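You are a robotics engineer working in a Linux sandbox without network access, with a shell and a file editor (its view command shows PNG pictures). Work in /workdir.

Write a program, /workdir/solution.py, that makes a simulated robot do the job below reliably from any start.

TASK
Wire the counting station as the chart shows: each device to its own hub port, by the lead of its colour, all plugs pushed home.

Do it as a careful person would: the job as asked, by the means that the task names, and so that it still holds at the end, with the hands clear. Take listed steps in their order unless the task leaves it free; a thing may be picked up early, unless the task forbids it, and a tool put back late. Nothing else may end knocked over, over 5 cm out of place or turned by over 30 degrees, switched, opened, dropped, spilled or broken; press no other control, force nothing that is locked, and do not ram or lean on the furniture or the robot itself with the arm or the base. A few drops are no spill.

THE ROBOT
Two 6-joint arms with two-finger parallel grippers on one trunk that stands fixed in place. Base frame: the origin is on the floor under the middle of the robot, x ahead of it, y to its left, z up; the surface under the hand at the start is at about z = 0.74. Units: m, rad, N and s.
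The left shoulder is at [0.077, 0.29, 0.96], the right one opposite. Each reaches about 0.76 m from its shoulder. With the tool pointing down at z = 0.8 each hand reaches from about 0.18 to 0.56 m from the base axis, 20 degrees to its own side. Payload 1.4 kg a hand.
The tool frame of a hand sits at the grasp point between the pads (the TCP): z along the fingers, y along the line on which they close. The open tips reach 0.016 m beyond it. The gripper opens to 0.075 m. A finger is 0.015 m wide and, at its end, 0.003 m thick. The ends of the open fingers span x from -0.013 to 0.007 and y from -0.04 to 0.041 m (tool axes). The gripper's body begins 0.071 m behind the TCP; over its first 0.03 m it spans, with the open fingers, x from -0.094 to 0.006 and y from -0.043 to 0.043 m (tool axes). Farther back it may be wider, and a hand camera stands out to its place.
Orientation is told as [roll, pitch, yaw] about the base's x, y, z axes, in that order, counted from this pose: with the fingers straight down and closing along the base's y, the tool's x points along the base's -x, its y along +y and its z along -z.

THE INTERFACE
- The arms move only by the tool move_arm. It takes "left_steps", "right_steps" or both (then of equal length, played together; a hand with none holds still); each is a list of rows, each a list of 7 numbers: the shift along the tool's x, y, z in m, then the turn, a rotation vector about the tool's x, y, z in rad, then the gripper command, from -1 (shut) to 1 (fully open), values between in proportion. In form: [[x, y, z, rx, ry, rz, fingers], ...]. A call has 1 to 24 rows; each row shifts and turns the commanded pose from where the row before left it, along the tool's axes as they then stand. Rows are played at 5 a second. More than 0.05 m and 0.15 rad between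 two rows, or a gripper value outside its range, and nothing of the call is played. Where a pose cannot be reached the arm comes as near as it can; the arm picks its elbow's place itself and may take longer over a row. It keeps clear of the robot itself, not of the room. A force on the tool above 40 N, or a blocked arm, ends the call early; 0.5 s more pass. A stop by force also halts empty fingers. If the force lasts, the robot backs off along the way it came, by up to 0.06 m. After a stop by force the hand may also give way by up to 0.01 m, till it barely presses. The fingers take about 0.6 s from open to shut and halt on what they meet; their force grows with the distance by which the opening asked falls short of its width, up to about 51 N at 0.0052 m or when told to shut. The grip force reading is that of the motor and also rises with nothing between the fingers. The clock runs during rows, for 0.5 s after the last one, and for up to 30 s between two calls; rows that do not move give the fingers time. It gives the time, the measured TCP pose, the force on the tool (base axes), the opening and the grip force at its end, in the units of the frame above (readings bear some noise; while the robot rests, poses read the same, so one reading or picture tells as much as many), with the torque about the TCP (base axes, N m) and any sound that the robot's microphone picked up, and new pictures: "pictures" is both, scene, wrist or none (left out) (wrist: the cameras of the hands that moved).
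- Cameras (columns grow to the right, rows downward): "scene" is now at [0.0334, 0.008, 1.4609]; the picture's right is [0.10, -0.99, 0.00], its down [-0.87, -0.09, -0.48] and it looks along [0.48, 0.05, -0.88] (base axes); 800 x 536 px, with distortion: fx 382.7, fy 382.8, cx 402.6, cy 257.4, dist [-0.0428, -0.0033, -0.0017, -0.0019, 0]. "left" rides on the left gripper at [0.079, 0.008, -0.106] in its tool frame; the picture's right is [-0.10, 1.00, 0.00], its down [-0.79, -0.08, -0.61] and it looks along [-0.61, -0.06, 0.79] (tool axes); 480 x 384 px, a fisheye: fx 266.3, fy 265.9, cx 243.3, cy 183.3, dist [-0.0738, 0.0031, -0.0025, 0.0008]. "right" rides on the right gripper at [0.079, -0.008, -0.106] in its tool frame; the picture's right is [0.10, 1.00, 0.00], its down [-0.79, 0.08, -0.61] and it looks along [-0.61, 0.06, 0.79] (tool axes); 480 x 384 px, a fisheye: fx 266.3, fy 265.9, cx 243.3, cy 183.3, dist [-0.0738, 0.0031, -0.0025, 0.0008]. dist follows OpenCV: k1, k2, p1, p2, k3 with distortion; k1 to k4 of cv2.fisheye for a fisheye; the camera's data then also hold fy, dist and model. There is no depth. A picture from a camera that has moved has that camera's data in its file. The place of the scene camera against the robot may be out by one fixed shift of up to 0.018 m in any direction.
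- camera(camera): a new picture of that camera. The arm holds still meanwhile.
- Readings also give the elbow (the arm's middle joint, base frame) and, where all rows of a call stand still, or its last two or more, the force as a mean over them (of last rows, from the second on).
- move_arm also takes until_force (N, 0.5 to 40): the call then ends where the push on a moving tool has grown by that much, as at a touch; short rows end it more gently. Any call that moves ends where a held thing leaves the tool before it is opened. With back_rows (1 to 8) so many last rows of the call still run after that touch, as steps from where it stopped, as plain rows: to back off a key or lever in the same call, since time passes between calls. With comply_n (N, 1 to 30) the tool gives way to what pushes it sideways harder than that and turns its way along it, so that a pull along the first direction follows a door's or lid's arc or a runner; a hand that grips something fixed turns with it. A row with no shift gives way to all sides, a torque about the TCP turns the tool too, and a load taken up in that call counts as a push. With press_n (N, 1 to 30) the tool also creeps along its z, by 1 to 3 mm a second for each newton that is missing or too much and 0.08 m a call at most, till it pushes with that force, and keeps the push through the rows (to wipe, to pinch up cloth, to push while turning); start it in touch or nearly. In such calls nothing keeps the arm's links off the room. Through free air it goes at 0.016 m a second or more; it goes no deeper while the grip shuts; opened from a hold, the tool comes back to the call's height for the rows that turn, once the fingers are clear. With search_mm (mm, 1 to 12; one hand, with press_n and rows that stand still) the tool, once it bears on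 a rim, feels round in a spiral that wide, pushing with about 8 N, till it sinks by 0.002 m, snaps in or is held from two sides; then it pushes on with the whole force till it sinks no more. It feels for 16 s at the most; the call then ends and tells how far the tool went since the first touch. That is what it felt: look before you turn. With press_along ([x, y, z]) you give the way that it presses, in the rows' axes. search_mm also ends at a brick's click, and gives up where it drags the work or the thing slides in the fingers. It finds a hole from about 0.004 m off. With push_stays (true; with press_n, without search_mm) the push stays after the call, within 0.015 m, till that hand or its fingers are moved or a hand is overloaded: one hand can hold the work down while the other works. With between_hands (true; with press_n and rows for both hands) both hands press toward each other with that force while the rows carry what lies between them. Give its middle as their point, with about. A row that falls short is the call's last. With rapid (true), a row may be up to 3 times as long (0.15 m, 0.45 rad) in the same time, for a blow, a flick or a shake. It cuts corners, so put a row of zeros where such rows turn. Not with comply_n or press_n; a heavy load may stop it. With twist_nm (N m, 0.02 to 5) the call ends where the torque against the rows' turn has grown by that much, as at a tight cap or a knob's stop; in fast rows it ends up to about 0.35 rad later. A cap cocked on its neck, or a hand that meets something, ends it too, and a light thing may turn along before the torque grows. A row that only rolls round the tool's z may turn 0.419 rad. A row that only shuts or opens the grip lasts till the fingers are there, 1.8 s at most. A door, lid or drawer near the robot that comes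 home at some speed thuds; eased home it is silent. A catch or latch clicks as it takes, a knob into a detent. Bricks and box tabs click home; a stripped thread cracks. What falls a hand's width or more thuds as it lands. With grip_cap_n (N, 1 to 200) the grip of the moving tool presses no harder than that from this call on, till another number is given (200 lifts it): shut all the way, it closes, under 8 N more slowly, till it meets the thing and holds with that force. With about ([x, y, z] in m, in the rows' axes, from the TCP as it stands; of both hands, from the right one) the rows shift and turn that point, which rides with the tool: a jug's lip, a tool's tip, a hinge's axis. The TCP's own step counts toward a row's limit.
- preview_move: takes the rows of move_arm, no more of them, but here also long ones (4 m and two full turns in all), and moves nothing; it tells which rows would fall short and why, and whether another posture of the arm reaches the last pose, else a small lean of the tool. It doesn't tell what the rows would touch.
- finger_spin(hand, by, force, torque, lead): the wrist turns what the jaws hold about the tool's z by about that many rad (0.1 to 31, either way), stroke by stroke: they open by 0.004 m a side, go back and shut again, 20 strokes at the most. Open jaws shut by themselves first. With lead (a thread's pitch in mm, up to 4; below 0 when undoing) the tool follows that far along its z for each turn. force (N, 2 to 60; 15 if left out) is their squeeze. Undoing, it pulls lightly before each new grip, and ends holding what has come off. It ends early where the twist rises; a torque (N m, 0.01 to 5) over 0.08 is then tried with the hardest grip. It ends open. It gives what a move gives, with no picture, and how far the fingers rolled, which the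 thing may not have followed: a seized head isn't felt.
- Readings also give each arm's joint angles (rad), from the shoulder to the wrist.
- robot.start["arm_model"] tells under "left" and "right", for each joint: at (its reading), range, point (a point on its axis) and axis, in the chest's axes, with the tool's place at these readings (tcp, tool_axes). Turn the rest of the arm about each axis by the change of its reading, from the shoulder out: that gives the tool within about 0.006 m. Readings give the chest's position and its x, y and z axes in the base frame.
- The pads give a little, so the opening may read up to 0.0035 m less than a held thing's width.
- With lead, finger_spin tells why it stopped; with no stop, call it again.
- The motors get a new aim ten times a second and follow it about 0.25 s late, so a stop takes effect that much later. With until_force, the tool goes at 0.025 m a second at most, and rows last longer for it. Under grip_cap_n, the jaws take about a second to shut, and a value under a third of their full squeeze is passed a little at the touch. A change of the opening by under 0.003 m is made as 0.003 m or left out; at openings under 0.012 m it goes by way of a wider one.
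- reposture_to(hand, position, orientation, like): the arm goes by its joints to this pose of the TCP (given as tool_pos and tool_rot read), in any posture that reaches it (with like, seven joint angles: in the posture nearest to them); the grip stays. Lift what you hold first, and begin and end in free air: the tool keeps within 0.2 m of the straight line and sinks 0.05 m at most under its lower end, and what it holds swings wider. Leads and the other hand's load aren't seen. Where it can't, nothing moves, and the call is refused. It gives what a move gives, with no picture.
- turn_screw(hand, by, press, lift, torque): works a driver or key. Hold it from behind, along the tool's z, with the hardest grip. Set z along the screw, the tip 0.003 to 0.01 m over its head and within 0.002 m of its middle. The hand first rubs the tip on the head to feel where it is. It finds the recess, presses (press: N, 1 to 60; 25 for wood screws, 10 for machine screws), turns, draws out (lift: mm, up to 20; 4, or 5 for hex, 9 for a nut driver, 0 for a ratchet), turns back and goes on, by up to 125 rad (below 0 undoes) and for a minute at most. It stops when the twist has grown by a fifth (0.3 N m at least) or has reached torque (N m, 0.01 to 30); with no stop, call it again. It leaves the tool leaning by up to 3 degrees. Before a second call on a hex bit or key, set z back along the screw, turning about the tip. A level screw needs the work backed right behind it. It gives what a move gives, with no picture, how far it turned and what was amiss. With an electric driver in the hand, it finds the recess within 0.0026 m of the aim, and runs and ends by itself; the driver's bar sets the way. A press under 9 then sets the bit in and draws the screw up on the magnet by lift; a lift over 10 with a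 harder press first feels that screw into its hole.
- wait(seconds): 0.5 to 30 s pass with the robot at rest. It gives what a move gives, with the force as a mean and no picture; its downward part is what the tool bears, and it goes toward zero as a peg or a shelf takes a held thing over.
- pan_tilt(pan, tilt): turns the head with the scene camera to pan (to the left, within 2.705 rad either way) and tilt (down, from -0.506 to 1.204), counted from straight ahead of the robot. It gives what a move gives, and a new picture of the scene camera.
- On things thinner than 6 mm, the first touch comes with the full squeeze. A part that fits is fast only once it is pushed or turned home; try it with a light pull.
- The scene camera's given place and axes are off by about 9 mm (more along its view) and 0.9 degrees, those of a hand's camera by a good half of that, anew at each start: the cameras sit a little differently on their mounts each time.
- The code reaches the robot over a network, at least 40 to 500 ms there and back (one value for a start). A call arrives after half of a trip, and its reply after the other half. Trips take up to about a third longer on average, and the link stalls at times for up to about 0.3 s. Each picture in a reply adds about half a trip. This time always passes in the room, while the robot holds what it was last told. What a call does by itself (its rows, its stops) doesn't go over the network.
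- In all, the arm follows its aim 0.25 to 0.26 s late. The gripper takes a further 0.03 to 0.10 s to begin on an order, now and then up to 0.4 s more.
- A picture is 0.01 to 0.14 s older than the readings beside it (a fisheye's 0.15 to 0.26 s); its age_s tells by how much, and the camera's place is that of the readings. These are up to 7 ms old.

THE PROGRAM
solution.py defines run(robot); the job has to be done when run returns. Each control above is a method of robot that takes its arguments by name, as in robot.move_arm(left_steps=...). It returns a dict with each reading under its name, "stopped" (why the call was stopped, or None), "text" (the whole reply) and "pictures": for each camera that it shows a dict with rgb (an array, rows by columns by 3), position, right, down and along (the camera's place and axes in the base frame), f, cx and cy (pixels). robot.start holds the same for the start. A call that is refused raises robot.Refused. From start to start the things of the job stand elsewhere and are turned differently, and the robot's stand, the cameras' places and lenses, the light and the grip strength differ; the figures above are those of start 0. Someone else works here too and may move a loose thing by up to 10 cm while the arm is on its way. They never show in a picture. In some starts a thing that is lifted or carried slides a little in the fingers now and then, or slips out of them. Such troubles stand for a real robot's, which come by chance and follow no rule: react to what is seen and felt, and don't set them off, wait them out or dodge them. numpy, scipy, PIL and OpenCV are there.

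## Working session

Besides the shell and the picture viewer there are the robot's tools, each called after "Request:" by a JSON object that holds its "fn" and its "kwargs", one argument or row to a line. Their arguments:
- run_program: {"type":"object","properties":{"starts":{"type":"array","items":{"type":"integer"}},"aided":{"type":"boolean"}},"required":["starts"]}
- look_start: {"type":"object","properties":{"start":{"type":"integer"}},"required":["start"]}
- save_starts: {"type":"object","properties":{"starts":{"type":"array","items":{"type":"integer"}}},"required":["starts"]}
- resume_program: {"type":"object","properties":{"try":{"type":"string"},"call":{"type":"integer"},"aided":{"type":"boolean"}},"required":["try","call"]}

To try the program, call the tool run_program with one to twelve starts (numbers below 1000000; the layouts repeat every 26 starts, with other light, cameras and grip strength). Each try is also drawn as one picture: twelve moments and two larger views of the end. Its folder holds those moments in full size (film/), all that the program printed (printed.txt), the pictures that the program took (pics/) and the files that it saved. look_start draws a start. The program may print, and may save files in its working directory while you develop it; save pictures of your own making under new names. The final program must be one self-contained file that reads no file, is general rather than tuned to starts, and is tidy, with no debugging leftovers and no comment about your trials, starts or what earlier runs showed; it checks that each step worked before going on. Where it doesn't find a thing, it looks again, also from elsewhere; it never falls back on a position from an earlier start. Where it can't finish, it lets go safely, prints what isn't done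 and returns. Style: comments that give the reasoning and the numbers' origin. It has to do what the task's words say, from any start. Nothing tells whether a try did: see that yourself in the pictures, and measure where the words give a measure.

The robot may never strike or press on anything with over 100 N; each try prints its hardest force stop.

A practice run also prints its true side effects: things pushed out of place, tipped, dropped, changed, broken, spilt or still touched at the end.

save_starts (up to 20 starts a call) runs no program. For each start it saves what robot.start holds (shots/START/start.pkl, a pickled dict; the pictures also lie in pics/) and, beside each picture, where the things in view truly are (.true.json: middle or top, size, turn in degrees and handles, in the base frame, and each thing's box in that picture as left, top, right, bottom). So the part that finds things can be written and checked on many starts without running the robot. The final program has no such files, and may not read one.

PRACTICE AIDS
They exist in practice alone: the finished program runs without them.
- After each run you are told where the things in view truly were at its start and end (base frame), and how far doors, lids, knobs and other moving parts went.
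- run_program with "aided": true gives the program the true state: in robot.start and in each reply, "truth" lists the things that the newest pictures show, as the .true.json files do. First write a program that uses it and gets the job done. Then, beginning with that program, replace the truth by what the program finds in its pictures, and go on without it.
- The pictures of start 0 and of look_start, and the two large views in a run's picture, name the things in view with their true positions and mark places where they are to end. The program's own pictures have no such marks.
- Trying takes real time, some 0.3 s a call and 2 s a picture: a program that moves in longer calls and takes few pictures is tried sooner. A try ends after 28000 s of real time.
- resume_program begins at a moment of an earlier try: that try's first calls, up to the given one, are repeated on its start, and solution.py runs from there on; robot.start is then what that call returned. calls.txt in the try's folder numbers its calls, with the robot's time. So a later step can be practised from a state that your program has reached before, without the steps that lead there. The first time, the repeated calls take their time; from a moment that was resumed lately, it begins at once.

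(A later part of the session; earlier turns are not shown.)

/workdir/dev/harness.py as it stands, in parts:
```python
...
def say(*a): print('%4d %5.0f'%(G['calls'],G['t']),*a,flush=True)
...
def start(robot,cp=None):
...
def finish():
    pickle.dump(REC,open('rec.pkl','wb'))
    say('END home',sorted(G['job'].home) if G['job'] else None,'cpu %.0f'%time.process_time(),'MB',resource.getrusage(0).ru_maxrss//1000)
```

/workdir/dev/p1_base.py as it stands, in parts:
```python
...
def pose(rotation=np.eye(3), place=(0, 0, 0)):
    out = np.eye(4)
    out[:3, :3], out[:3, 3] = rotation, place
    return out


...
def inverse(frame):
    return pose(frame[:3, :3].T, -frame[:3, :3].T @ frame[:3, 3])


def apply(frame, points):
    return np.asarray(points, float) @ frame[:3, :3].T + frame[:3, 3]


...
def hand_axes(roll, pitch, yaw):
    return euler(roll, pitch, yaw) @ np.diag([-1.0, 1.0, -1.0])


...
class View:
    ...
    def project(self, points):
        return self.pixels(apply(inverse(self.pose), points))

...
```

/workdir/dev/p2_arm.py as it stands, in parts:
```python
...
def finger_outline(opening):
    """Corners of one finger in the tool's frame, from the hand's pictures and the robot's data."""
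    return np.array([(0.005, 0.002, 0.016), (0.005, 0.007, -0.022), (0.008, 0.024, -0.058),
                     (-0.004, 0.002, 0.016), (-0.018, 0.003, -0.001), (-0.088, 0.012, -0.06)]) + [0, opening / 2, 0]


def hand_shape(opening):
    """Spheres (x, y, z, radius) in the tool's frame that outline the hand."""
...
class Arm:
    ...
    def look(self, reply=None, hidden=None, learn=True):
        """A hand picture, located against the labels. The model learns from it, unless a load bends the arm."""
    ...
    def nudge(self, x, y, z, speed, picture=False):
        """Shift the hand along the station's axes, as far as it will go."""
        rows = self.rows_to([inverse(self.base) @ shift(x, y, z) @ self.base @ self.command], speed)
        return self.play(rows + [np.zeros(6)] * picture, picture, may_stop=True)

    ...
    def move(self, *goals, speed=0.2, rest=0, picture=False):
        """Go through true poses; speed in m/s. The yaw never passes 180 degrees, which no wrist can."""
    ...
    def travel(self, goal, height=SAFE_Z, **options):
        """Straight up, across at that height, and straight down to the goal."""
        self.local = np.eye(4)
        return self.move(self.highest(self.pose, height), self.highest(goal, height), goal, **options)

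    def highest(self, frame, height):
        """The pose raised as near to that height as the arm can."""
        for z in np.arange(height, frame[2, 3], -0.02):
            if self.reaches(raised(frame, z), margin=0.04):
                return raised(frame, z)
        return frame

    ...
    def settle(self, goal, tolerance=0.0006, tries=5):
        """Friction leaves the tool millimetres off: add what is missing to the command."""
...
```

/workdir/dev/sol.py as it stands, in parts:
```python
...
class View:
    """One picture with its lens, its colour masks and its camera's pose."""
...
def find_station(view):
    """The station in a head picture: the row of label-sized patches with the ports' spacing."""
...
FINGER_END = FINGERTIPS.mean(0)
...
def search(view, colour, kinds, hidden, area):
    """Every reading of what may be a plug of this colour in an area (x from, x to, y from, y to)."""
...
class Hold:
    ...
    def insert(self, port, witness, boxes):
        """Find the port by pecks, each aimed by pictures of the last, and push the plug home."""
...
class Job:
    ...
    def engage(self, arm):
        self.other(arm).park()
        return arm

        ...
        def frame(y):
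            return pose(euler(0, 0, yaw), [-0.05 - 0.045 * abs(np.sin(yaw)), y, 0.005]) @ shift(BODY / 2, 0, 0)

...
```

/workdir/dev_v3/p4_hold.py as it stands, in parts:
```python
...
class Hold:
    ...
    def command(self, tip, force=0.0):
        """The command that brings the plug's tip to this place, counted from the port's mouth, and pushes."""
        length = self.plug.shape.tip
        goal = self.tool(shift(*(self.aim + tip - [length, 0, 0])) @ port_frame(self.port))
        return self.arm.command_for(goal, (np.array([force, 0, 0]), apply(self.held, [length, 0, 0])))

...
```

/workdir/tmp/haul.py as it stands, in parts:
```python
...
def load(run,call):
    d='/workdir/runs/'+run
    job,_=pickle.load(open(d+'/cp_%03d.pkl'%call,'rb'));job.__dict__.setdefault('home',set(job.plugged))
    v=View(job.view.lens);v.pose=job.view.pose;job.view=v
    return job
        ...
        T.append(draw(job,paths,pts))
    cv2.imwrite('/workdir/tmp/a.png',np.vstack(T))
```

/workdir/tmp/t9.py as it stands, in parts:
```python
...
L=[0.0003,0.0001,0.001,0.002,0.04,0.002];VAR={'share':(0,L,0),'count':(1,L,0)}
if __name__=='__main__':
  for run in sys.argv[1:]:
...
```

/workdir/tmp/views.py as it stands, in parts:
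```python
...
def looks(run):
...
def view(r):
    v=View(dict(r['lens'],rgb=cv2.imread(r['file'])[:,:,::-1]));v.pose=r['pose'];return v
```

```bash
cd /workdir; cut -c1-330 runs/036_start57/log.txt; ls runs/036_start57/pics | tail -12
```

```text
 304     0 SURVEY home [1, 2, 4, 5, 6, 7]
 304     0   sees radi green flat(  -3, 393,-172) s479 f0.76 m0.87 green barrel(  -8, 441,-173) s321 f0.72 m0.82
[('left', -0.78, True, np.float64(5.7), '[-14.3 414.   15.9] [  0.  -44.7   7.6]'), ('left', -0.6, True, np.float64(1.3), '[-11.6 414.4  17. ] [  0.  -34.4   7.6]')]
 304     0   sees radi green flat(  -3, 393,-172) s479 f0.76 m0.87 green barrel(  -8, 441,-173) s321 f0.72 m0.82
 305   592       l [ -9.6 415.7  69.9] [  0.1 -34.7   7.5] lag [1.9 1.3 2.9] F [ 0.4 -0.   0.7] w 0.0749
 305   592   hover green flat(  -5, 392,-172) s0 f0.00 m0.93 tilt -1 off [-2.  -0.1 -0.6] marks 52
 305   592   hover green barrel( -13, 440,-172) s0 f0.00 m0.93 tilt -0 off [-4.4 -0.8 -0.3] marks 52
 305   592   pair green pair(  -9, 415,-172) s0 f0.00 m0.93 w 62.0 gap 34.4 True
 306   594       l [ -7.4 418.6  44.3] [  0.5 -36.6   7.2] lag [ 6.5  6.5 13.5] F [-5.9  2.2  6.3] w 0.0749
 307   595       l [ -8.9 418.9  38.6] [ -0.1 -36.6   8.8] lag [11.2 10.  18.5] F [-10.1   3.2  10. ] w 0.0746
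 308   596       l [ -9.4 419.1  37.5] [ -0.5 -36.1   8.6] lag [15.8 13.8 23.3] F [-9.1  3.4  9.5] w 0.0746
 309   597       l [-10.7 422.4  22.5] [ -0.4 -35.5   9.6] lag [14.7 17.1 24.5] F [-7.4  3.7 10.4] w 0.0746
 310   598       l [-24.2 421.4  34.5] [  1.2 -31.5   9.5] lag [ 1.7 14.4  0.5] F [ 0.5  2.1 -0.1] w 0.0749
 311   599       l [-20.3 421.8  33.7] [  1.7 -33.7   8.3] lag [-5.2 11.8  2.6] F [-1.1  4.2  1.1] w 0.0746
 312   600       l [-19.8 421.5  32.9] [  1.7 -34.3   8.2] lag [-7.6 19.8  4.1] F [-4.2  5.2  1.1] w 0.0744
 313   601       l [-18.4 420.2  32.5] [  1.3 -34.4   7.8] lag [-8.9 28.1  5. ] F [-5.8  7.3  2.6] w 0.0741
 314   602       l [-13.7 417.3  28. ] [ -1.2 -36.    7.6] lag [-4.5 26.2 16.7] F [-13.5   8.6   9.6] w 0.0741
 315   604       l [-21.6 413.4  40.9] [ -0.1 -33.4   6.8] lag [-12.   20.5  -6.1] F [-3.   5.9  0.4] w 0.0746
 316   605       l [-19.6 414.4  38.9] [  0.2 -34.2   6.6] lag [-4.8  7.1  7.6] F [-7.9  2.3  5.9] w 0.0746
 317   605       l [-19.3 414.2  37.8] [ -0.  -34.3   7. ] lag [-7.5 10.  12.8] F [-16.    4.2  11.6] w 0.0744
 318   606       l [-19.1 413.4  36.4] [ -0.5 -34.4   7.4] lag [-10.2  13.   16.9] F [-19.6   6.8  15.9] w 0.0741
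 319   607    ! move_arm stopped in row 4 (left hand): the force on the tool passed its limit at 40 N (the readings are from after the stop); the commanded pose is now the measured one None []
 319   607       l [-14.5 417.1  32.8] [ -1.7 -36.    8.3] lag [0. 0. 0.] F [-0.1  1.4  0.7] w 0.0749
 319   607 END home [1, 2, 4, 5, 6, 7] cpu 6 MB 151
348_scene.json
348_scene.png
349_scene.json
349_scene.png
350_left.json
350_left.png
354_left.json
354_left.png
359_left.json
359_left.png
364_left.json
364_left.png
```

```bash
cd /workdir; python3 - <<'EOF'
import sys;sys.path.insert(0,'/workdir/tmp')
from haul import *
R=looks('036_start57');T=[]
for r in R[:3]:
    v=view(r);im=cv2.resize(v.lens['rgb'][:,:,::-1],None,fx=1.6,fy=1.6,interpolation=cv2.INTER_CUBIC)
    a=np.linspace(0,6.28,60)
    for z in (0.07,0.118):
        for q in v.project(np.c_[0.051+0.055*np.cos(a),0.317+0.055*np.sin(a),0*a+z]): cv2.circle(im,tuple(np.round(q*1.6).astype(int)),1,(0,255,255),-1)
    for z in (0,0.066):
        for q in v.project(np.r_[np.linspace([0,0.27,z],[0,0.364,z],30),np.linspace([0,0.364,z],[0.1,0.364,z],30)]): cv2.circle(im,tuple(np.round(q*1.6).astype(int)),1,(255,0,255),-1)
    for s in (1,-1):
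        for q in v.project(apply(r['tool'],finger_outline(0.075)*[1,s,1])): cv2.circle(im,tuple(np.round(q*1.6).astype(int)),3,(0,0,255),-1)
    T.append(im[::-1,::-1])
cv2.imwrite('/workdir/tmp/b.png',np.hstack(T[:2]))
EOF
ls runs/036_start57/film
```

```text
00_0s.png
01_26s.png
02_63s.png
03_88s.png
04_120s.png
05_154s.png
06_213s.png
07_267s.png
08_330s.png
09_417s.png
10_545s.png
11_608s.png
```

View /workdir/tmp/b.png

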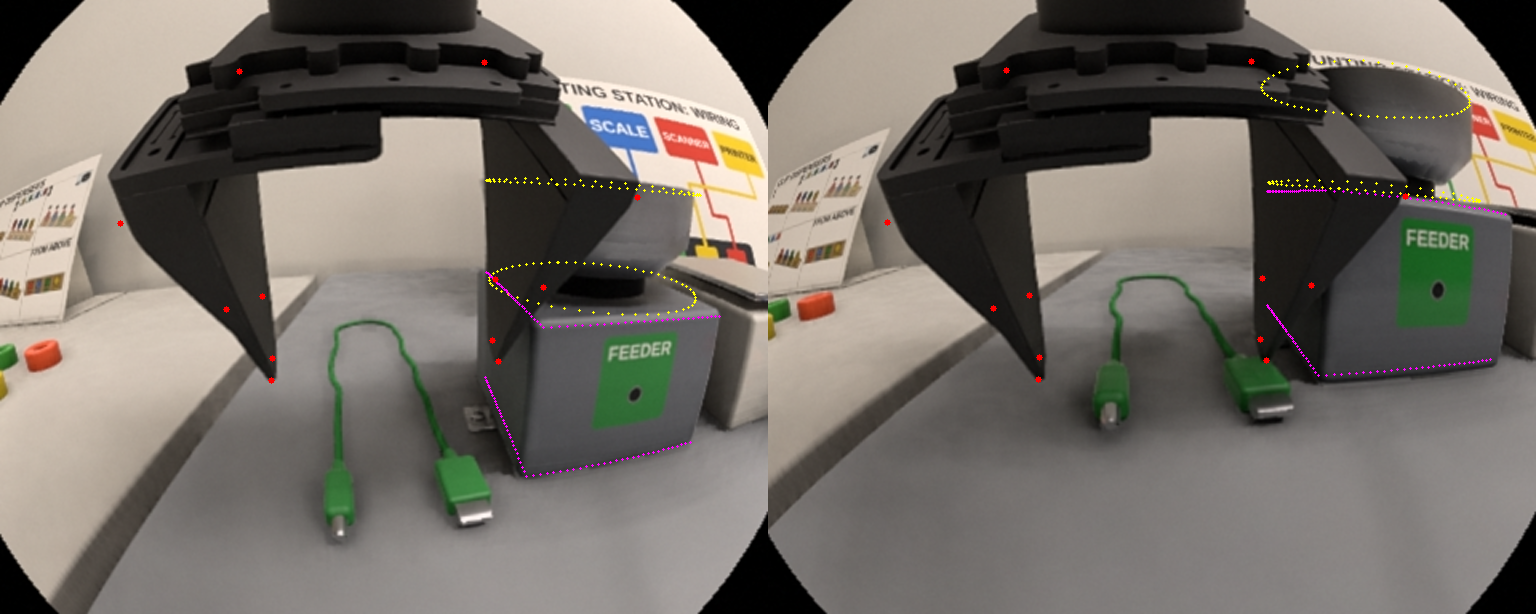

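View /workdir/runs/036_start57/film/11_608s.png

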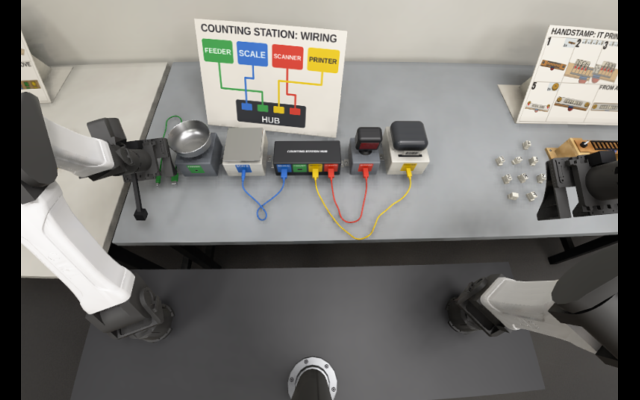

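```bash
cd /workdir; cat > solution.py <<'EOF'
import sys; sys.path.insert(0,'/workdir/dev')
from harness import *
def run(robot):
    try:
        job=start(robot,'/workdir/runs/035_start57/cp_303.pkl')
        for side,x,y,yaw,top in ((0,0.003,0.359,1.2,0.135),(0,0.003,0.275,-1.0,0.135),(1,0.004,-0.198,-1.2,0.16),(1,0.008,-0.335,-1.2,0.125)):
            arm=job.engage(job.arms[side]);arm.opening=0
            ax=hand_axes(0,-0.3,yaw);f=lambda z:pose(ax,np.array([x,y,z])-ax@FINGER_END)
            arm.look(arm.travel(pose(hand_axes(0,-0.6,0),[-0.06,y*0.9,0.1]),0.18,picture=True))
            arm.move(arm.highest(arm.pose,0.18),f(0.18),f(top),speed=0.1);arm.settle(f(top),0.001,3)
            for k in range(5):
                arm.nudge(0,0,-0.009,0.03)
                say(side,(apply(arm.pose,FINGER_END)*1000).round(1),'lag',((arm.read[:3,3]-arm.command[:3,3])*1000).round(1),G['F'].round(1))
                if arm.read[2,3]-arm.command[2,3]>0.011: break
            arm.nudge(0,0,0.08,0.1)
    finally: finish()
EOF
```

```text
(no output)
```

Request:
{"fn": "resume_program", "kwargs": {
  "try": "035_start57",
  "call": 303
}}

```text
start 57: the program ran to its end; ended at 657 s after 44 calls; force stops 0; side effects: none; picture: runs/037_start57/film.png
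truly, at the start (base frame, m): green lead middle [0.59, 0.441, 0.742]; green flat plug middle [0.457, 0.399, 0.745], turned 98.0 degrees; green barrel plug middle [0.45, 0.447, 0.745], turned 98.0 degrees; blue lead middle [0.348, -0.149, 0.742]; blue flat plug middle [0.296, -0.069, 0.745], turned 19.0 degrees; blue jack plug middle [0.341, -0.051, 0.745], turned 19.0 degrees; red lead middle [0.395, 0.203, 0.742]; red flat plug middle [0.374, 0.114, 0.745], turned 151.0 degrees; red square plug middle [0.331, 0.135, 0.746], turned 151.0 degrees; yellow lead middle [0.43, -0.342, 0.742]; yellow flat plug middle [0.309, -0.336, 0.745], turned 97.0 degrees; yellow slim plug middle [0.305, -0.288, 0.744], turned 97.0 degrees; wiring chart middle [0.723, 0.114, 0.873], turned -98.0 degrees
truly, at the end (base frame, m): green lead middle [0.59, 0.441, 0.742]; green flat plug middle [0.457, 0.399, 0.745], turned 98.0 degrees; green barrel plug middle [0.45, 0.447, 0.745], turned 98.0 degrees; blue lead middle [0.37, 0.134, 0.76]; blue flat plug middle [0.446, 0.076, 0.776], turned -90.0 degrees; blue jack plug middle [0.448, 0.19, 0.776], turned -90.0 degrees; red lead middle [0.361, -0.106, 0.76]; red flat plug middle [0.446, -0.056, 0.776], turned -90.0 degrees; red square plug middle [0.448, -0.155, 0.776], turned -90.0 degrees; yellow lead middle [0.337, -0.138, 0.757]; yellow flat plug middle [0.446, -0.012, 0.775], turned -90.0 degrees; yellow slim plug middle [0.444, -0.28, 0.776], turned -89.0 degrees; figure five block middle [0.436, -0.591, 0.752], turned -84.0 degrees; letter e block middle [0.501, -0.591, 0.752], turned -84.0 degrees; blank block middle [0.378, -0.591, 0.75], turned -13.0 degrees; letter r block middle [0.439, -0.644, 0.752], turned -76.0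 degrees
```

```bash
cd /workdir; cut -c1-330 runs/037_start57/log.txt
```

```text
 308   596 0 [  4.1 360.2 126.7] lag [ 1.4 -0.4  2.8] [0.3 0.3 0.4]
 309   597 0 [  4.2 360.3 118.2] lag [ 1.5 -0.3  3.4] [ 0.3 -0.3  0. ]
 310   598 0 [  2.8 360.3 109.3] lag [ 0.2 -0.3  3.5] [-0.3 -0.3 -0.4]
 311   599 0 [  2.6 359.5 100.5] lag [-0.  -1.2  3.7] [-0.1  0.5  0.9]
 312   600 0 [  2.1 360.   90.7] lag [-0.4 -0.7  3. ] [-0.8  0.  -0.8]
 319   613 0 [  4.1 275.5 128.6] lag [-0.  -0.2  1.8] [-0.1  0.1 -0.2]
 320   614 0 [  4.6 275.7 118.7] lag [ 0.5 -0.1  1. ] [-0.4 -0.4  0.8]
 321   615 0 [  4.5 275.4 110.5] lag [0.5 0.4 1.8] [ 0.1 -0.1  0.6]
 322   616 0 [  3.9 275.6 102.3] lag [-0.1 -0.2  2.7] [ 1.2 -0.8  0.3]
 323   617 0 [  4.  275.2  93.7] lag [-0.   0.1  3.1] [-0.8  0.1  0.7]
 332   634 1 [   3.6 -197.5  150.9] lag [0.9 0.9 2.5] [1.1 0.3 1.4]
 333   635 1 [   2.4 -198.1  142.6] lag [-0.1 -0.2  3.2] [-0.4  0.4  0.4]
 334   636 1 [   2.8 -197.2  133.4] lag [0.3 0.7 3. ] [-0.9 -0.3 -0.2]
 335   637 1 [   2.7 -197.6  124.8] lag [0.3 0.4 3.4] [ 1.3 -0.8  0.7]
 336   638 1 [   2.7 -197.6  115.6] lag [0.3 0.4 3.2] [0.1 0.2 1.2]
 342   651 1 [   7.7 -335.4  118.1] lag [ 1.1 -0.9  4.1] [ 0.4 -0.7 -0.2]
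 343   652 1 [   7.  -335.2  108.7] lag [ 0.5 -0.2  3.7] [0.5 1.2 0.8]
 344   653 1 [   6.7 -335.6  100. ] lag [ 0.2 -1.1  4. ] [ 0.3 -0.2  0. ]
 345   654 1 [   6.7 -336.1   90.5] lag [ 0.3 -1.6  3.6] [ 0.4 -0.4 -0.6]
 346   655 1 [   8.4 -335.7   81.7] lag [ 2.1 -0.7  3.8] [-1.1 -0.3  0.2]
 347   656 END home [1, 2, 4, 5, 6, 7] cpu 1 MB 121
```

```bash
cd /workdir; python3 - <<'EOF'
import sys,re;sys.path.insert(0,'/workdir/tmp')
from haul import *
import matplotlib;matplotlib.use('Agg');import matplotlib.pyplot as plt
fig,ax=plt.subplots(1,2,figsize=(15,7))
a=np.linspace(1.2,3.2,80);rim=np.c_[0.051+0.055*np.cos(a),0.317+0.055*np.sin(a),0*a+0.118]
for l in open('/workdir/runs/036_start57/log.txt'):
    m=re.search(r'^ (\d+) .* l \[(.*?)\] \[(.*?)\] lag \[(.*?)\] F \[(.*?)\]',l)
    if m:
        p,r,lag,F=(np.array(m[k].split(),float) for k in (2,3,4,5));T=pose(hand_axes(*np.radians(r)),p/1000)
        q=apply(inverse(T),rim)*1000;c='r' if np.linalg.norm(F)>6 else 'g'
        ax[0].plot(q[:,0],q[:,1],c,lw=0.7);ax[1].plot(q[:,0],q[:,2],c,lw=0.7)
        print(m[1],(F@T[:3,:3]).round(1),[tuple(q[np.abs(q[:,0]-x).argmin()].round(0)) for x in (-60,-70,-80,-90)])
h=hand_shape(0.075)*1000
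ax[0].plot(h[:,0],h[:,1],'k.');ax[1].plot(h[:,0],h[:,2],'k.')
for x in ax: x.set_aspect('equal');x.grid();x.set_xlim(-130,20)
plt.tight_layout();plt.savefig('/workdir/tmp/a.png')
r=looks('036_start57')[0];v=view(r);Z=3.2
im=cv2.resize((255*(v.lens['rgb'][:,:,::-1]/255.)**0.5).astype(np.uint8),None,fx=Z,fy=Z,interpolation=cv2.INTER_CUBIC)
for s in (1,-1):
  for y,z,c in ((0.0615,-0.058,(0,255,255)),(0.05,-0.06,(255,0,255)),(0.043,-0.071,(0,255,0))):
    for q in v.project(apply(r['tool'],np.linspace([0.006,s*y,z],[-0.094,s*y,z],11))): cv2.circle(im,tuple(np.round(q*Z).astype(int)),3,c,-1)
cv2.imwrite('/workdir/tmp/b.png',im[::-1,::-1][:800])
EOF
```

```text
Traceback (most recent call last):
  File "<stdin>", line 3, in <module>
ModuleNotFoundError: No module named 'matplotlib'
```

```bash
cd /workdir; python3 - <<'EOF'
import sys,re;sys.path.insert(0,'/workdir/tmp')
from haul import *
a=np.linspace(1.2,3.2,200);rim=np.c_[0.051+0.055*np.cos(a),0.317+0.055*np.sin(a),0*a+0.118]
for l in open('/workdir/runs/036_start57/log.txt'):
    m=re.search(r'^ (\d+) .* l \[(.*?)\] \[(.*?)\] lag \[(.*?)\] F \[(.*?)\]',l)
    if m:
        p,r,lag,F=(np.array(m[k].split(),float) for k in (2,3,4,5));T=pose(hand_axes(*np.radians(r)),p/1000)
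        q=apply(inverse(T),rim)*1000
        print(m[1],(F@T[:3,:3]).round(1),*[q[np.abs(q[:,0]-x).argmin()].round(0) for x in (-60,-70,-80,-90)])
r=looks('036_start57')[0];v=view(r);Z=3.2
im=cv2.resize((255*(v.lens['rgb'][:,:,::-1]/255.)**0.5).astype(np.uint8),None,fx=Z,fy=Z,interpolation=cv2.INTER_CUBIC)
for s in (1,-1):
  for y,z,c in ((0.0615,-0.058,(0,255,255)),(0.05,-0.06,(255,0,255)),(0.043,-0.071,(0,255,0))):
    for q in v.project(apply(r['tool'],np.linspace([0.006,s*y,z],[-0.094,s*y,z],11))): cv2.circle(im,tuple(np.round(q*Z).astype(int)),3,c,-1)
cv2.imwrite('/workdir/tmp/b.png',im[::-1,::-1][:800])
EOF
```

```text
305 [-0.7 -0.1 -0.3] [-60. -51. -17.] [-70. -51. -10.] [-80. -53.  -3.] [-88. -58.   2.]
306 [ 0.7  3.  -8.4] [-60. -59. -48.] [-70. -54. -40.] [-80. -53. -33.] [-90. -54. -25.]
307 [  1.7   4.7 -13.7] [-60. -63. -54.] [-70. -57. -47.] [-80. -55. -39.] [-90. -56. -32.]
308 [  1.3   4.6 -12.7] [-60. -64. -55.] [-70. -58. -48.] [-80. -55. -41.] [-90. -56. -34.]
309 [ -0.6   4.8 -12.4] [-60. -75. -74.] [-70. -66. -67.] [-80. -61. -60.] [-90. -60. -53.]
310 [-0.7  2.   0.6] [-60. -74. -63.] [-70. -66. -56.] [-80. -61. -50.] [-90. -60. -44.]
311 [-0.2  4.3 -1.1] [-60. -74. -64.] [-70. -65. -56.] [-80. -60. -50.] [-90. -58. -43.]
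312 [ 2.2  5.8 -2.7] [-60. -75. -64.] [-70. -65. -57.] [-80. -60. -50.] [-90. -57. -43.]
313 [ 2.5  8.1 -4.6] [-60. -73. -64.] [-70. -63. -57.] [-80. -58. -50.] [-90. -56. -43.]
314 [  4.3  10.  -15.2] [-60. -74. -66.] [-70. -63. -59.] [-80. -57. -52.] [-90. -54. -45.]
315 [ 1.7  6.2 -1.6] [-60. -66. -53.] [-70. -57. -46.] [-80. -52. -39.] [-90. -49. -33.]
316 [ 3.   3.2 -9.1] [-60. -67. -55.] [-70. -58. -48.] [-80. -52. -42.] [-90. -50. -35.]
317 [  6.2   6.1 -18.2] [-60. -67. -56.] [-70. -58. -49.] [-80. -52. -42.] [-90. -50. -36.]
318 [  6.3   9.1 -23.7] [-60. -67. -57.] [-70. -58. -50.] [-80. -52. -44.] [-90. -50. -37.]
319 [-0.5  1.4 -0.5] [-60. -70. -60.] [-70. -62. -53.] [-80. -57. -46.] [-90. -55. -38.]
```

View /workdir/tmp/b.png

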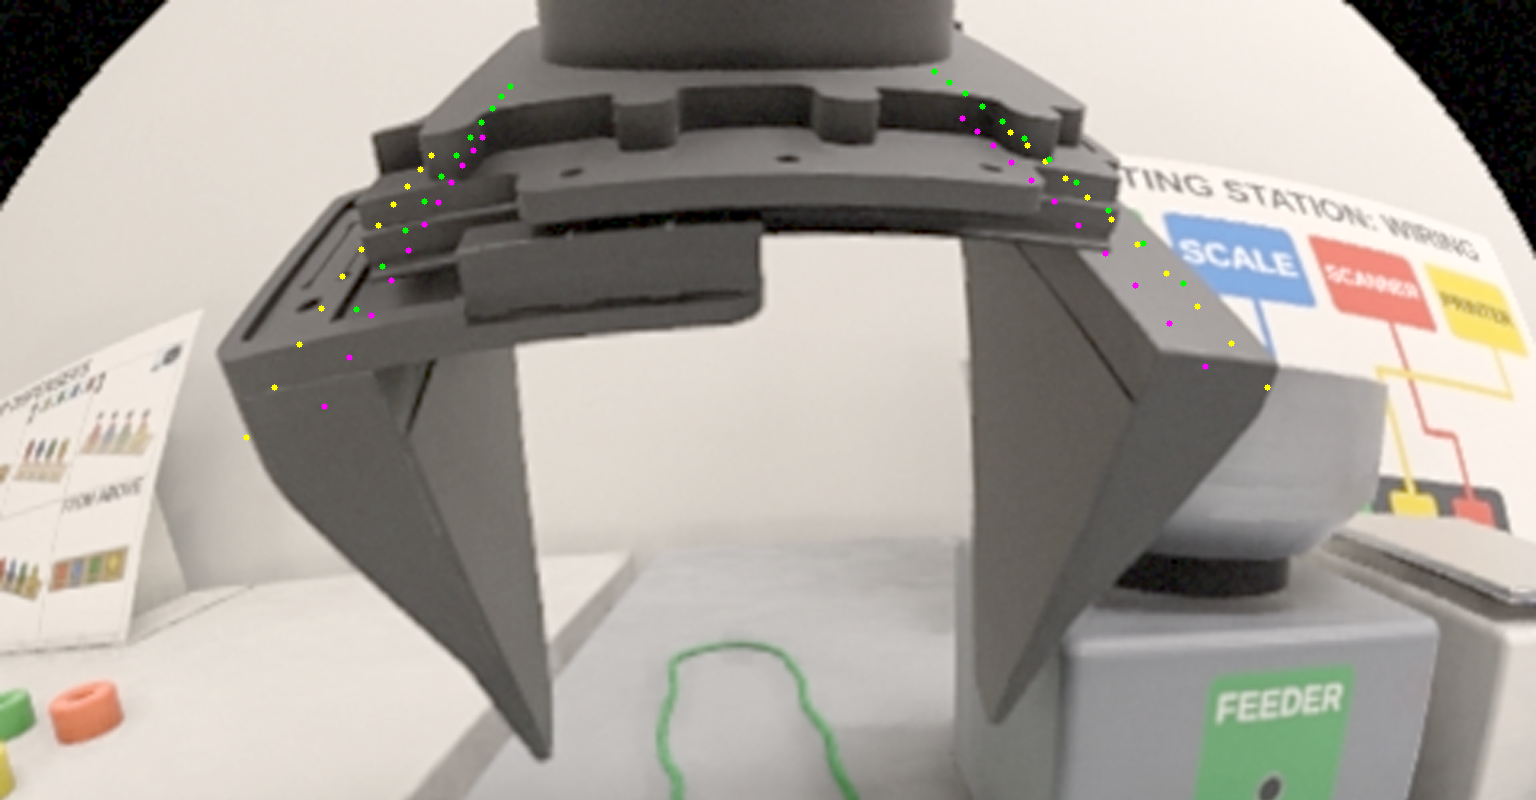

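Request:
{"fn": "save_starts", "kwargs": {
  "starts": [13,14,15,16,17,18,19,20,21,22,23,24,25]
}}

```text
shots/13: start.pkl, pics/000_scene.true.json, pics/000_right.true.json, pics/000_left.true.json
shots/14: start.pkl, pics/000_scene.true.json, pics/000_right.true.json, pics/000_left.true.json
shots/15: start.pkl, pics/000_scene.true.json, pics/000_right.true.json, pics/000_left.true.json
shots/16: start.pkl, pics/000_scene.true.json, pics/000_right.true.json, pics/000_left.true.json
shots/17: start.pkl, pics/000_scene.true.json, pics/000_right.true.json, pics/000_left.true.json
shots/18: start.pkl, pics/000_scene.true.json, pics/000_right.true.json, pics/000_left.true.json
shots/19: start.pkl, pics/000_scene.true.json, pics/000_right.true.json, pics/000_left.true.json
shots/20: start.pkl, pics/000_scene.true.json, pics/000_right.true.json, pics/000_left.true.json
shots/21: start.pkl, pics/000_scene.true.json, pics/000_right.true.json, pics/000_left.true.json
shots/22: start.pkl, pics/000_scene.true.json, pics/000_right.true.json, pics/000_left.true.json
shots/23: start.pkl, pics/000_scene.true.json, pics/000_right.true.json, pics/000_left.true.json
shots/24: start.pkl, pics/000_scene.true.json, pics/000_right.true.json, pics/000_left.true.json
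shots/25: start.pkl, pics/000_scene.true.json, pics/000_right.true.json, pics/000_left.true.json
```

```bash
cd /workdir; ls shots; cat tmp/t4.py; cat tmp/layouts.py; ls shots/13 shots/13/pics
```

```text
0
1
10
11
12
13
14
15
16
17
18
19
2
20
21
22
23
24
25
3
4
5
6
7
8
9
import sys;sys.path.insert(0,'/workdir/tmp')
from haul import *
import sol
job=load('034_start31',20)
rng=np.random.default_rng(0)
base0=[a.base.copy() for a in job.arms]
class Stop(Exception): pass
def hover(g,p): raise Stop(g)
job.hover=hover
L={l.colour:l for l in job.leads}
for l in job.leads: l.cells=np.zeros((0,2))
for dx,dy in ((0,0),(0.07,0),(0,-0.05),(0,0.05),(-0.04,0)):
  for a,b in zip(job.arms,base0): a.base=shift(-dx,-dy,0)@b
  for col,sg,kind in (('green',1,'barrel'),('yellow',-1,'slim')):
    n=0;bad=[];t0=time.time()
    while n<40:
        x,y,h=rng.uniform(-0.15,0.04),sg*rng.uniform(0.3,0.47),np.pi+rng.uniform(-0.62,0.62)
        R=euler(0,0,h);c=np.array([x,y,0])
        P=[lying(col,'flat',c+0.024*R[:,1],h),lying(col,kind,c-0.024*R[:,1],h)]
        pts=np.concatenate([apply(p.frame,np.r_[p.shape.body,p.shape.stub,[[-0.07,0,0]]]) for p in P])
        if box_gaps(pts,DEVICES).min()<0.004: continue
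        n+=1
        job.find=lambda *a:P
        try: job.lay_out(L[col])
        except Stop as e: continue
        except Trouble as e: bad.append('(%.0f,%.0f,%.0f gap %.0f n%d)'%(x*1e3,y*1e3,np.degrees(h),1e3*box_gaps(pts,DEVICES).min(),len(job.grasps(Pair(P)))))
    print(dx,dy,col,len(bad),*bad,'%.1fs'%(time.time()-t0))
import sys,pickle,glob,json,cv2,numpy as np
sys.path.insert(0,'/workdir/dev')
from harness import *
T=[]
for s in range(13):
    f='/workdir/shots/%d/start.pkl'%s
    try: st=pickle.load(open(f,'rb'))
    except Exception as e: print(s,e);continue
    v=View(st['pictures']['scene']);S=find_station(v)
    if S is None: print(s,'none');continue
    im=topview(v,'start %d x=%.3f'%(s,S.frame[0,3]));T.append(im)
while len(T)%2: T.append(T[0]*0)
cv2.imwrite('/workdir/tmp/a.png',np.vstack([np.hstack(T[i:i+2]) for i in range(0,len(T),2)]))
shots/13:
pics
start.pkl

shots/13/pics:
000_left.json
000_left.png
000_left.true.json
000_right.json
000_right.png
000_right.true.json
000_scene.json
000_scene.png
000_scene.true.json
```

```bash
cd /workdir; sed -i 's/for s in range(13):/for s in range(12,26):/' tmp/layouts.py; python3 tmp/layouts.py; python3 -c "
import json;print(json.dumps(json.load(open('shots/13/pics/000_scene.true.json')))[:900])"
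```

```text
12 none
14 none
15 none
16 none
17 none
18 none
20 none
22 none
25 none
{"time_s": 0.0, "things": [{"name": "green lead", "centre": [0.511, 0.481, 0.742], "corners": [[0.612, 0.499, 0.742], [0.395, 0.505, 0.745], [0.394, 0.457, 0.745], [0.614, 0.467, 0.742]], "top_z": 0.745, "box": [131, 154, 189, 252]}, {"name": "green flat plug", "centre": [0.373, 0.457, 0.745], "size": [0.017, 0.01, 0.046], "yaw": 90.0, "tilt": 90, "foot_top_z": [0.74, 0.749], "box": [146, 252, 161, 276]}, {"name": "green barrel plug", "centre": [0.373, 0.505, 0.745], "size": [0.011, 0.011, 0.046], "yaw": 90.0, "tilt": 90, "foot_top_z": [0.74, 0.751], "box": [121, 250, 133, 274]}, {"name": "blue lead", "centre": [0.404, -0.143, 0.742], "corners": [[0.404, -0.068, 0.745], [0.359, -0.083, 0.745], [0.401, -0.197, 0.742], [0.436, -0.191, 0.742]], "top_z": 0.745, "box": [451, 249, 525, 288]}, {"name": "blue flat plug", "centre": [0.352, -0.063, 0.745], "size": [0.017, 0.01, 0.046], "yaw": 19.0
```

```bash
cd /workdir; cat > tmp/t12.py <<'EOF'
import sys,pickle,glob,json,cv2,numpy as np
sys.path.insert(0,'/workdir/dev')
from sol import *
def truth(s):
    t={}
    for f in glob.glob('/workdir/shots/%d/pics/*.true.json'%s):
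        t.update({x['name']:x for x in json.load(open(f))['things']})
    return t
if __name__=='__main__':
  T=[]
  for s in range(26):
    st=pickle.load(open('/workdir/shots/%d/start.pkl'%s,'rb'));v=View(st['pictures']['scene']);S=find_station(v);t=truth(s)
    c=t['wiring chart']
    print(s,c['centre'],c['yaw'],None if S is None else S.frame[:2,3].round(3),*['%s %s %s'%(k[:3],np.round(np.array(t[k+' flat plug']['centre'][:2])*1000).astype(int),t[k+' flat plug']['yaw']) for k in ('green','blue','red','yellow') if k+' flat plug' in t])
    if s>=13:
        im=st['pictures']['scene']['rgb'][90:350,60:740,::-1].copy();cv2.putText(im,str(s),(5,25),0,0.9,(0,0,255),2);T.append(cv2.resize(im,None,fx=0.76,fy=0.76,interpolation=cv2.INTER_AREA))
  while len(T)%3: T.append(T[0]*0)
  cv2.imwrite('/workdir/tmp/a.png',np.vstack([np.hstack(T[i:i+3]) for i in range(0,len(T),3)]))
EOF
python3 tmp/t12.py
```

```text
0 [0.698, 0.005, 0.873] -100.0 [0.47  0.014] gre [395 313] 71.0 blu [345 -18] 0.0 red [394 135] 160.0 yel [ 335 -363] 76.0Traceback (most recent call last):
  File "/workdir/tmp/t12.py", line 13, in <module>
    c=t['wiring chart']
      ~^^^^^^^^^^^^^^^^
KeyError: 'wiring chart'
```

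```bash
cd /workdir; sed -i "s/c=t\['wiring chart'\]/c=t.get('wiring chart',dict(centre=0,yaw=0))/" tmp/t12.py; python3 tmp/t12.py
```

```text
0 [0.698, 0.005, 0.873] -100.0 [0.47  0.014] gre [395 313] 71.0 blu [345 -18] 0.0 red [394 135] 160.0 yel [ 335 -363] 76.0
1 0 0 None gre [384 393] 72.0 blu [299 -93] 4.0 red [342  68] 144.0 yel [ 370 -500] 93.0
2 [0.71, 0.078, 0.873] -107.0 [ 0.47  -0.006] gre [383 317] 80.0 blu [307 -16] 29.0 red [349  81] 145.0 yel [ 354 -440] 123.0
3 0 0 [0.47  0.005] gre [387 405] 104.0 blu [ 365 -103] -10.0 red [415 123] 176.0 yel [ 436 -454] 111.0
4 0 0 [0.453 0.033] gre [405 407] 59.0 blu [ 376 -169] 16.0 red [349  75] -176.0 yel [ 374 -299] 128.0
5 [0.723, 0.114, 0.873] -98.0 [0.443 0.005] gre [457 399] 98.0 blu [296 -69] 19.0 red [374 114] 151.0 yel [ 309 -336] 97.0
6 0 0 [ 0.44  -0.049] gre [329 284] 68.0 blu [ 379 -100] -18.0 red [388  40] 167.0 yel [ 409 -393] 82.0
7 0 0 [0.45 0.01] gre [338 317] 75.0 blu [ 368 -114] -35.0 red [344 -19] 166.0 yel [ 334 -376] 102.0
8 0 0 None gre [401 377] 113.0 blu [412 -78] -25.0 red [464   3] -178.0 yel [ 543 -429] 107.0
9 0 0 [ 0.45  -0.066] gre [409 407] 85.0 blu [ 317 -171] 26.0 red [388  37] 152.0 yel [ 414 -412] 111.0
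10 0 0 None gre [310 333] 87.0 blu [380 -97] 33.0 red [391 159] 146.0 yel [ 395 -448] 89.0
11 0 0 None gre [335 290] 93.0 blu [ 376 -151] 20.0 red [361 123] 150.0 yel [ 408 -410] 104.0
12 0 0 None gre [457 367] 125.0 blu [ 350 -204] -14.0 red [384  12] 150.0 yel [ 338 -414] 123.0
13 0 0 [0.455 0.016] gre [373 457] 90.0 blu [352 -63] 19.0 red [356  62] -154.0 yel [ 325 -311] 84.0
14 0 0 None gre [406 454] 87.0 blu [305  24] -5.0 red [379 136] 148.0 yel [ 381 -479] 94.0
15 [0.7, -0.112, 0.873] -84.0 None gre [390 312] 125.0 blu [ 351 -148] 0.0 red [411  98] 176.0 yel [ 329 -408] 110.0
16 0 0 None gre [333 300] 83.0 blu [ 353 -119] 13.0 red [412 139] 168.0 yel [ 406 -324] 80.0
17 [0.702, -0.083, 0.873] -76.0 None gre [390 327] 71.0 blu [336 -70] -33.0 red [367   0] 146.0 yel [ 373 -444] 106.0
18 0 0 None gre [440 407] 57.0 blu [339 -66] -31.0 red [435  96] 155.0 yel [ 303 -418] 83.0
19 0 0 [0.474 0.012] gre [427 385] 120.0 blu [ 380 -175] 23.0 red [397 139] 175.0 yel [ 401 -389] 101.0
20 [0.741, 0.107, 0.873] -102.0 None gre [344 421] 88.0 blu [337 -63] -29.0 red [383  17] 172.0 yel [ 414 -473] 122.0
21 0 0 [0.471 0.025] gre [395 371] 97.0 blu [ 312 -113] 23.0 red [353  16] 165.0 yel [ 326 -408] 116.0
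22 0 0 None gre [508 449] 112.0 blu [322 -29] 14.0 red [359  95] -174.0 yel [ 317 -302] 95.0
23 [0.696, 0.086, 0.873] -101.0 [ 0.452 -0.006] gre [419 338] 85.0 blu [366   0] 5.0 red [417  97] -179.0 yel [ 472 -428] 94.0
24 0 0 [0.45  0.012] gre [339 450] 101.0 blu [298 -24] 13.0 red [416  86] 157.0 yel [ 408 -483] 87.0
25 0 0 None gre [319 340] 80.0 blu [ 335 -157] 16.0 red [389 -23] 165.0 yel [ 349 -340] 104.0
```

View /workdir/tmp/a.png

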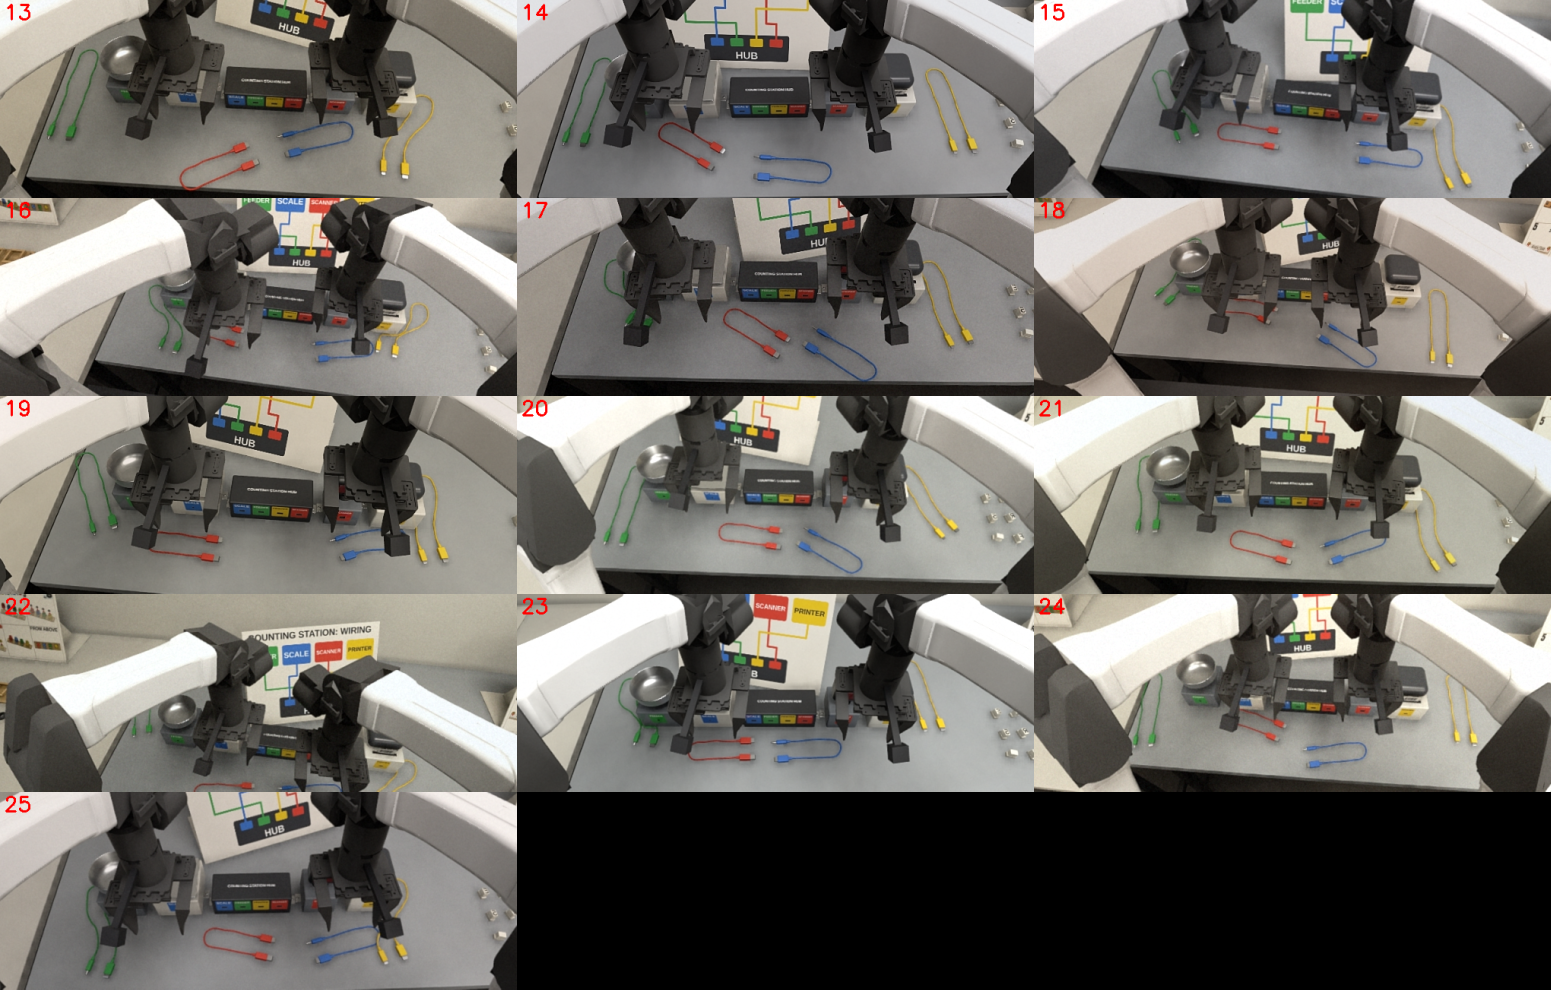

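```bash
cd /workdir; cp tmp/stub.py solution.py; cat solution.py; wc -l dev/*.py; ls runs | tail -20
```

```text
import sys; sys.path.insert(0,'/workdir/dev')
import harness
def run(robot):
    harness.whole(robot)
   122 dev/harness.py
    74 dev/lib0.py
   313 dev/p1_base.py
   372 dev/p2_arm.py
   291 dev/p3_plug.py
   296 dev/p4_hold.py
   476 dev/p5_job.py
  1748 dev/sol.py
  3692 total
027_start6
028_start0
028_start1
028_start2
028_start4
029_start0
030_start0
031_start0
032_start0
033_start0
034_start26
034_start29
034_start31
034_start32
035_start34
035_start35
035_start38
035_start57
036_start57
037_start57
```

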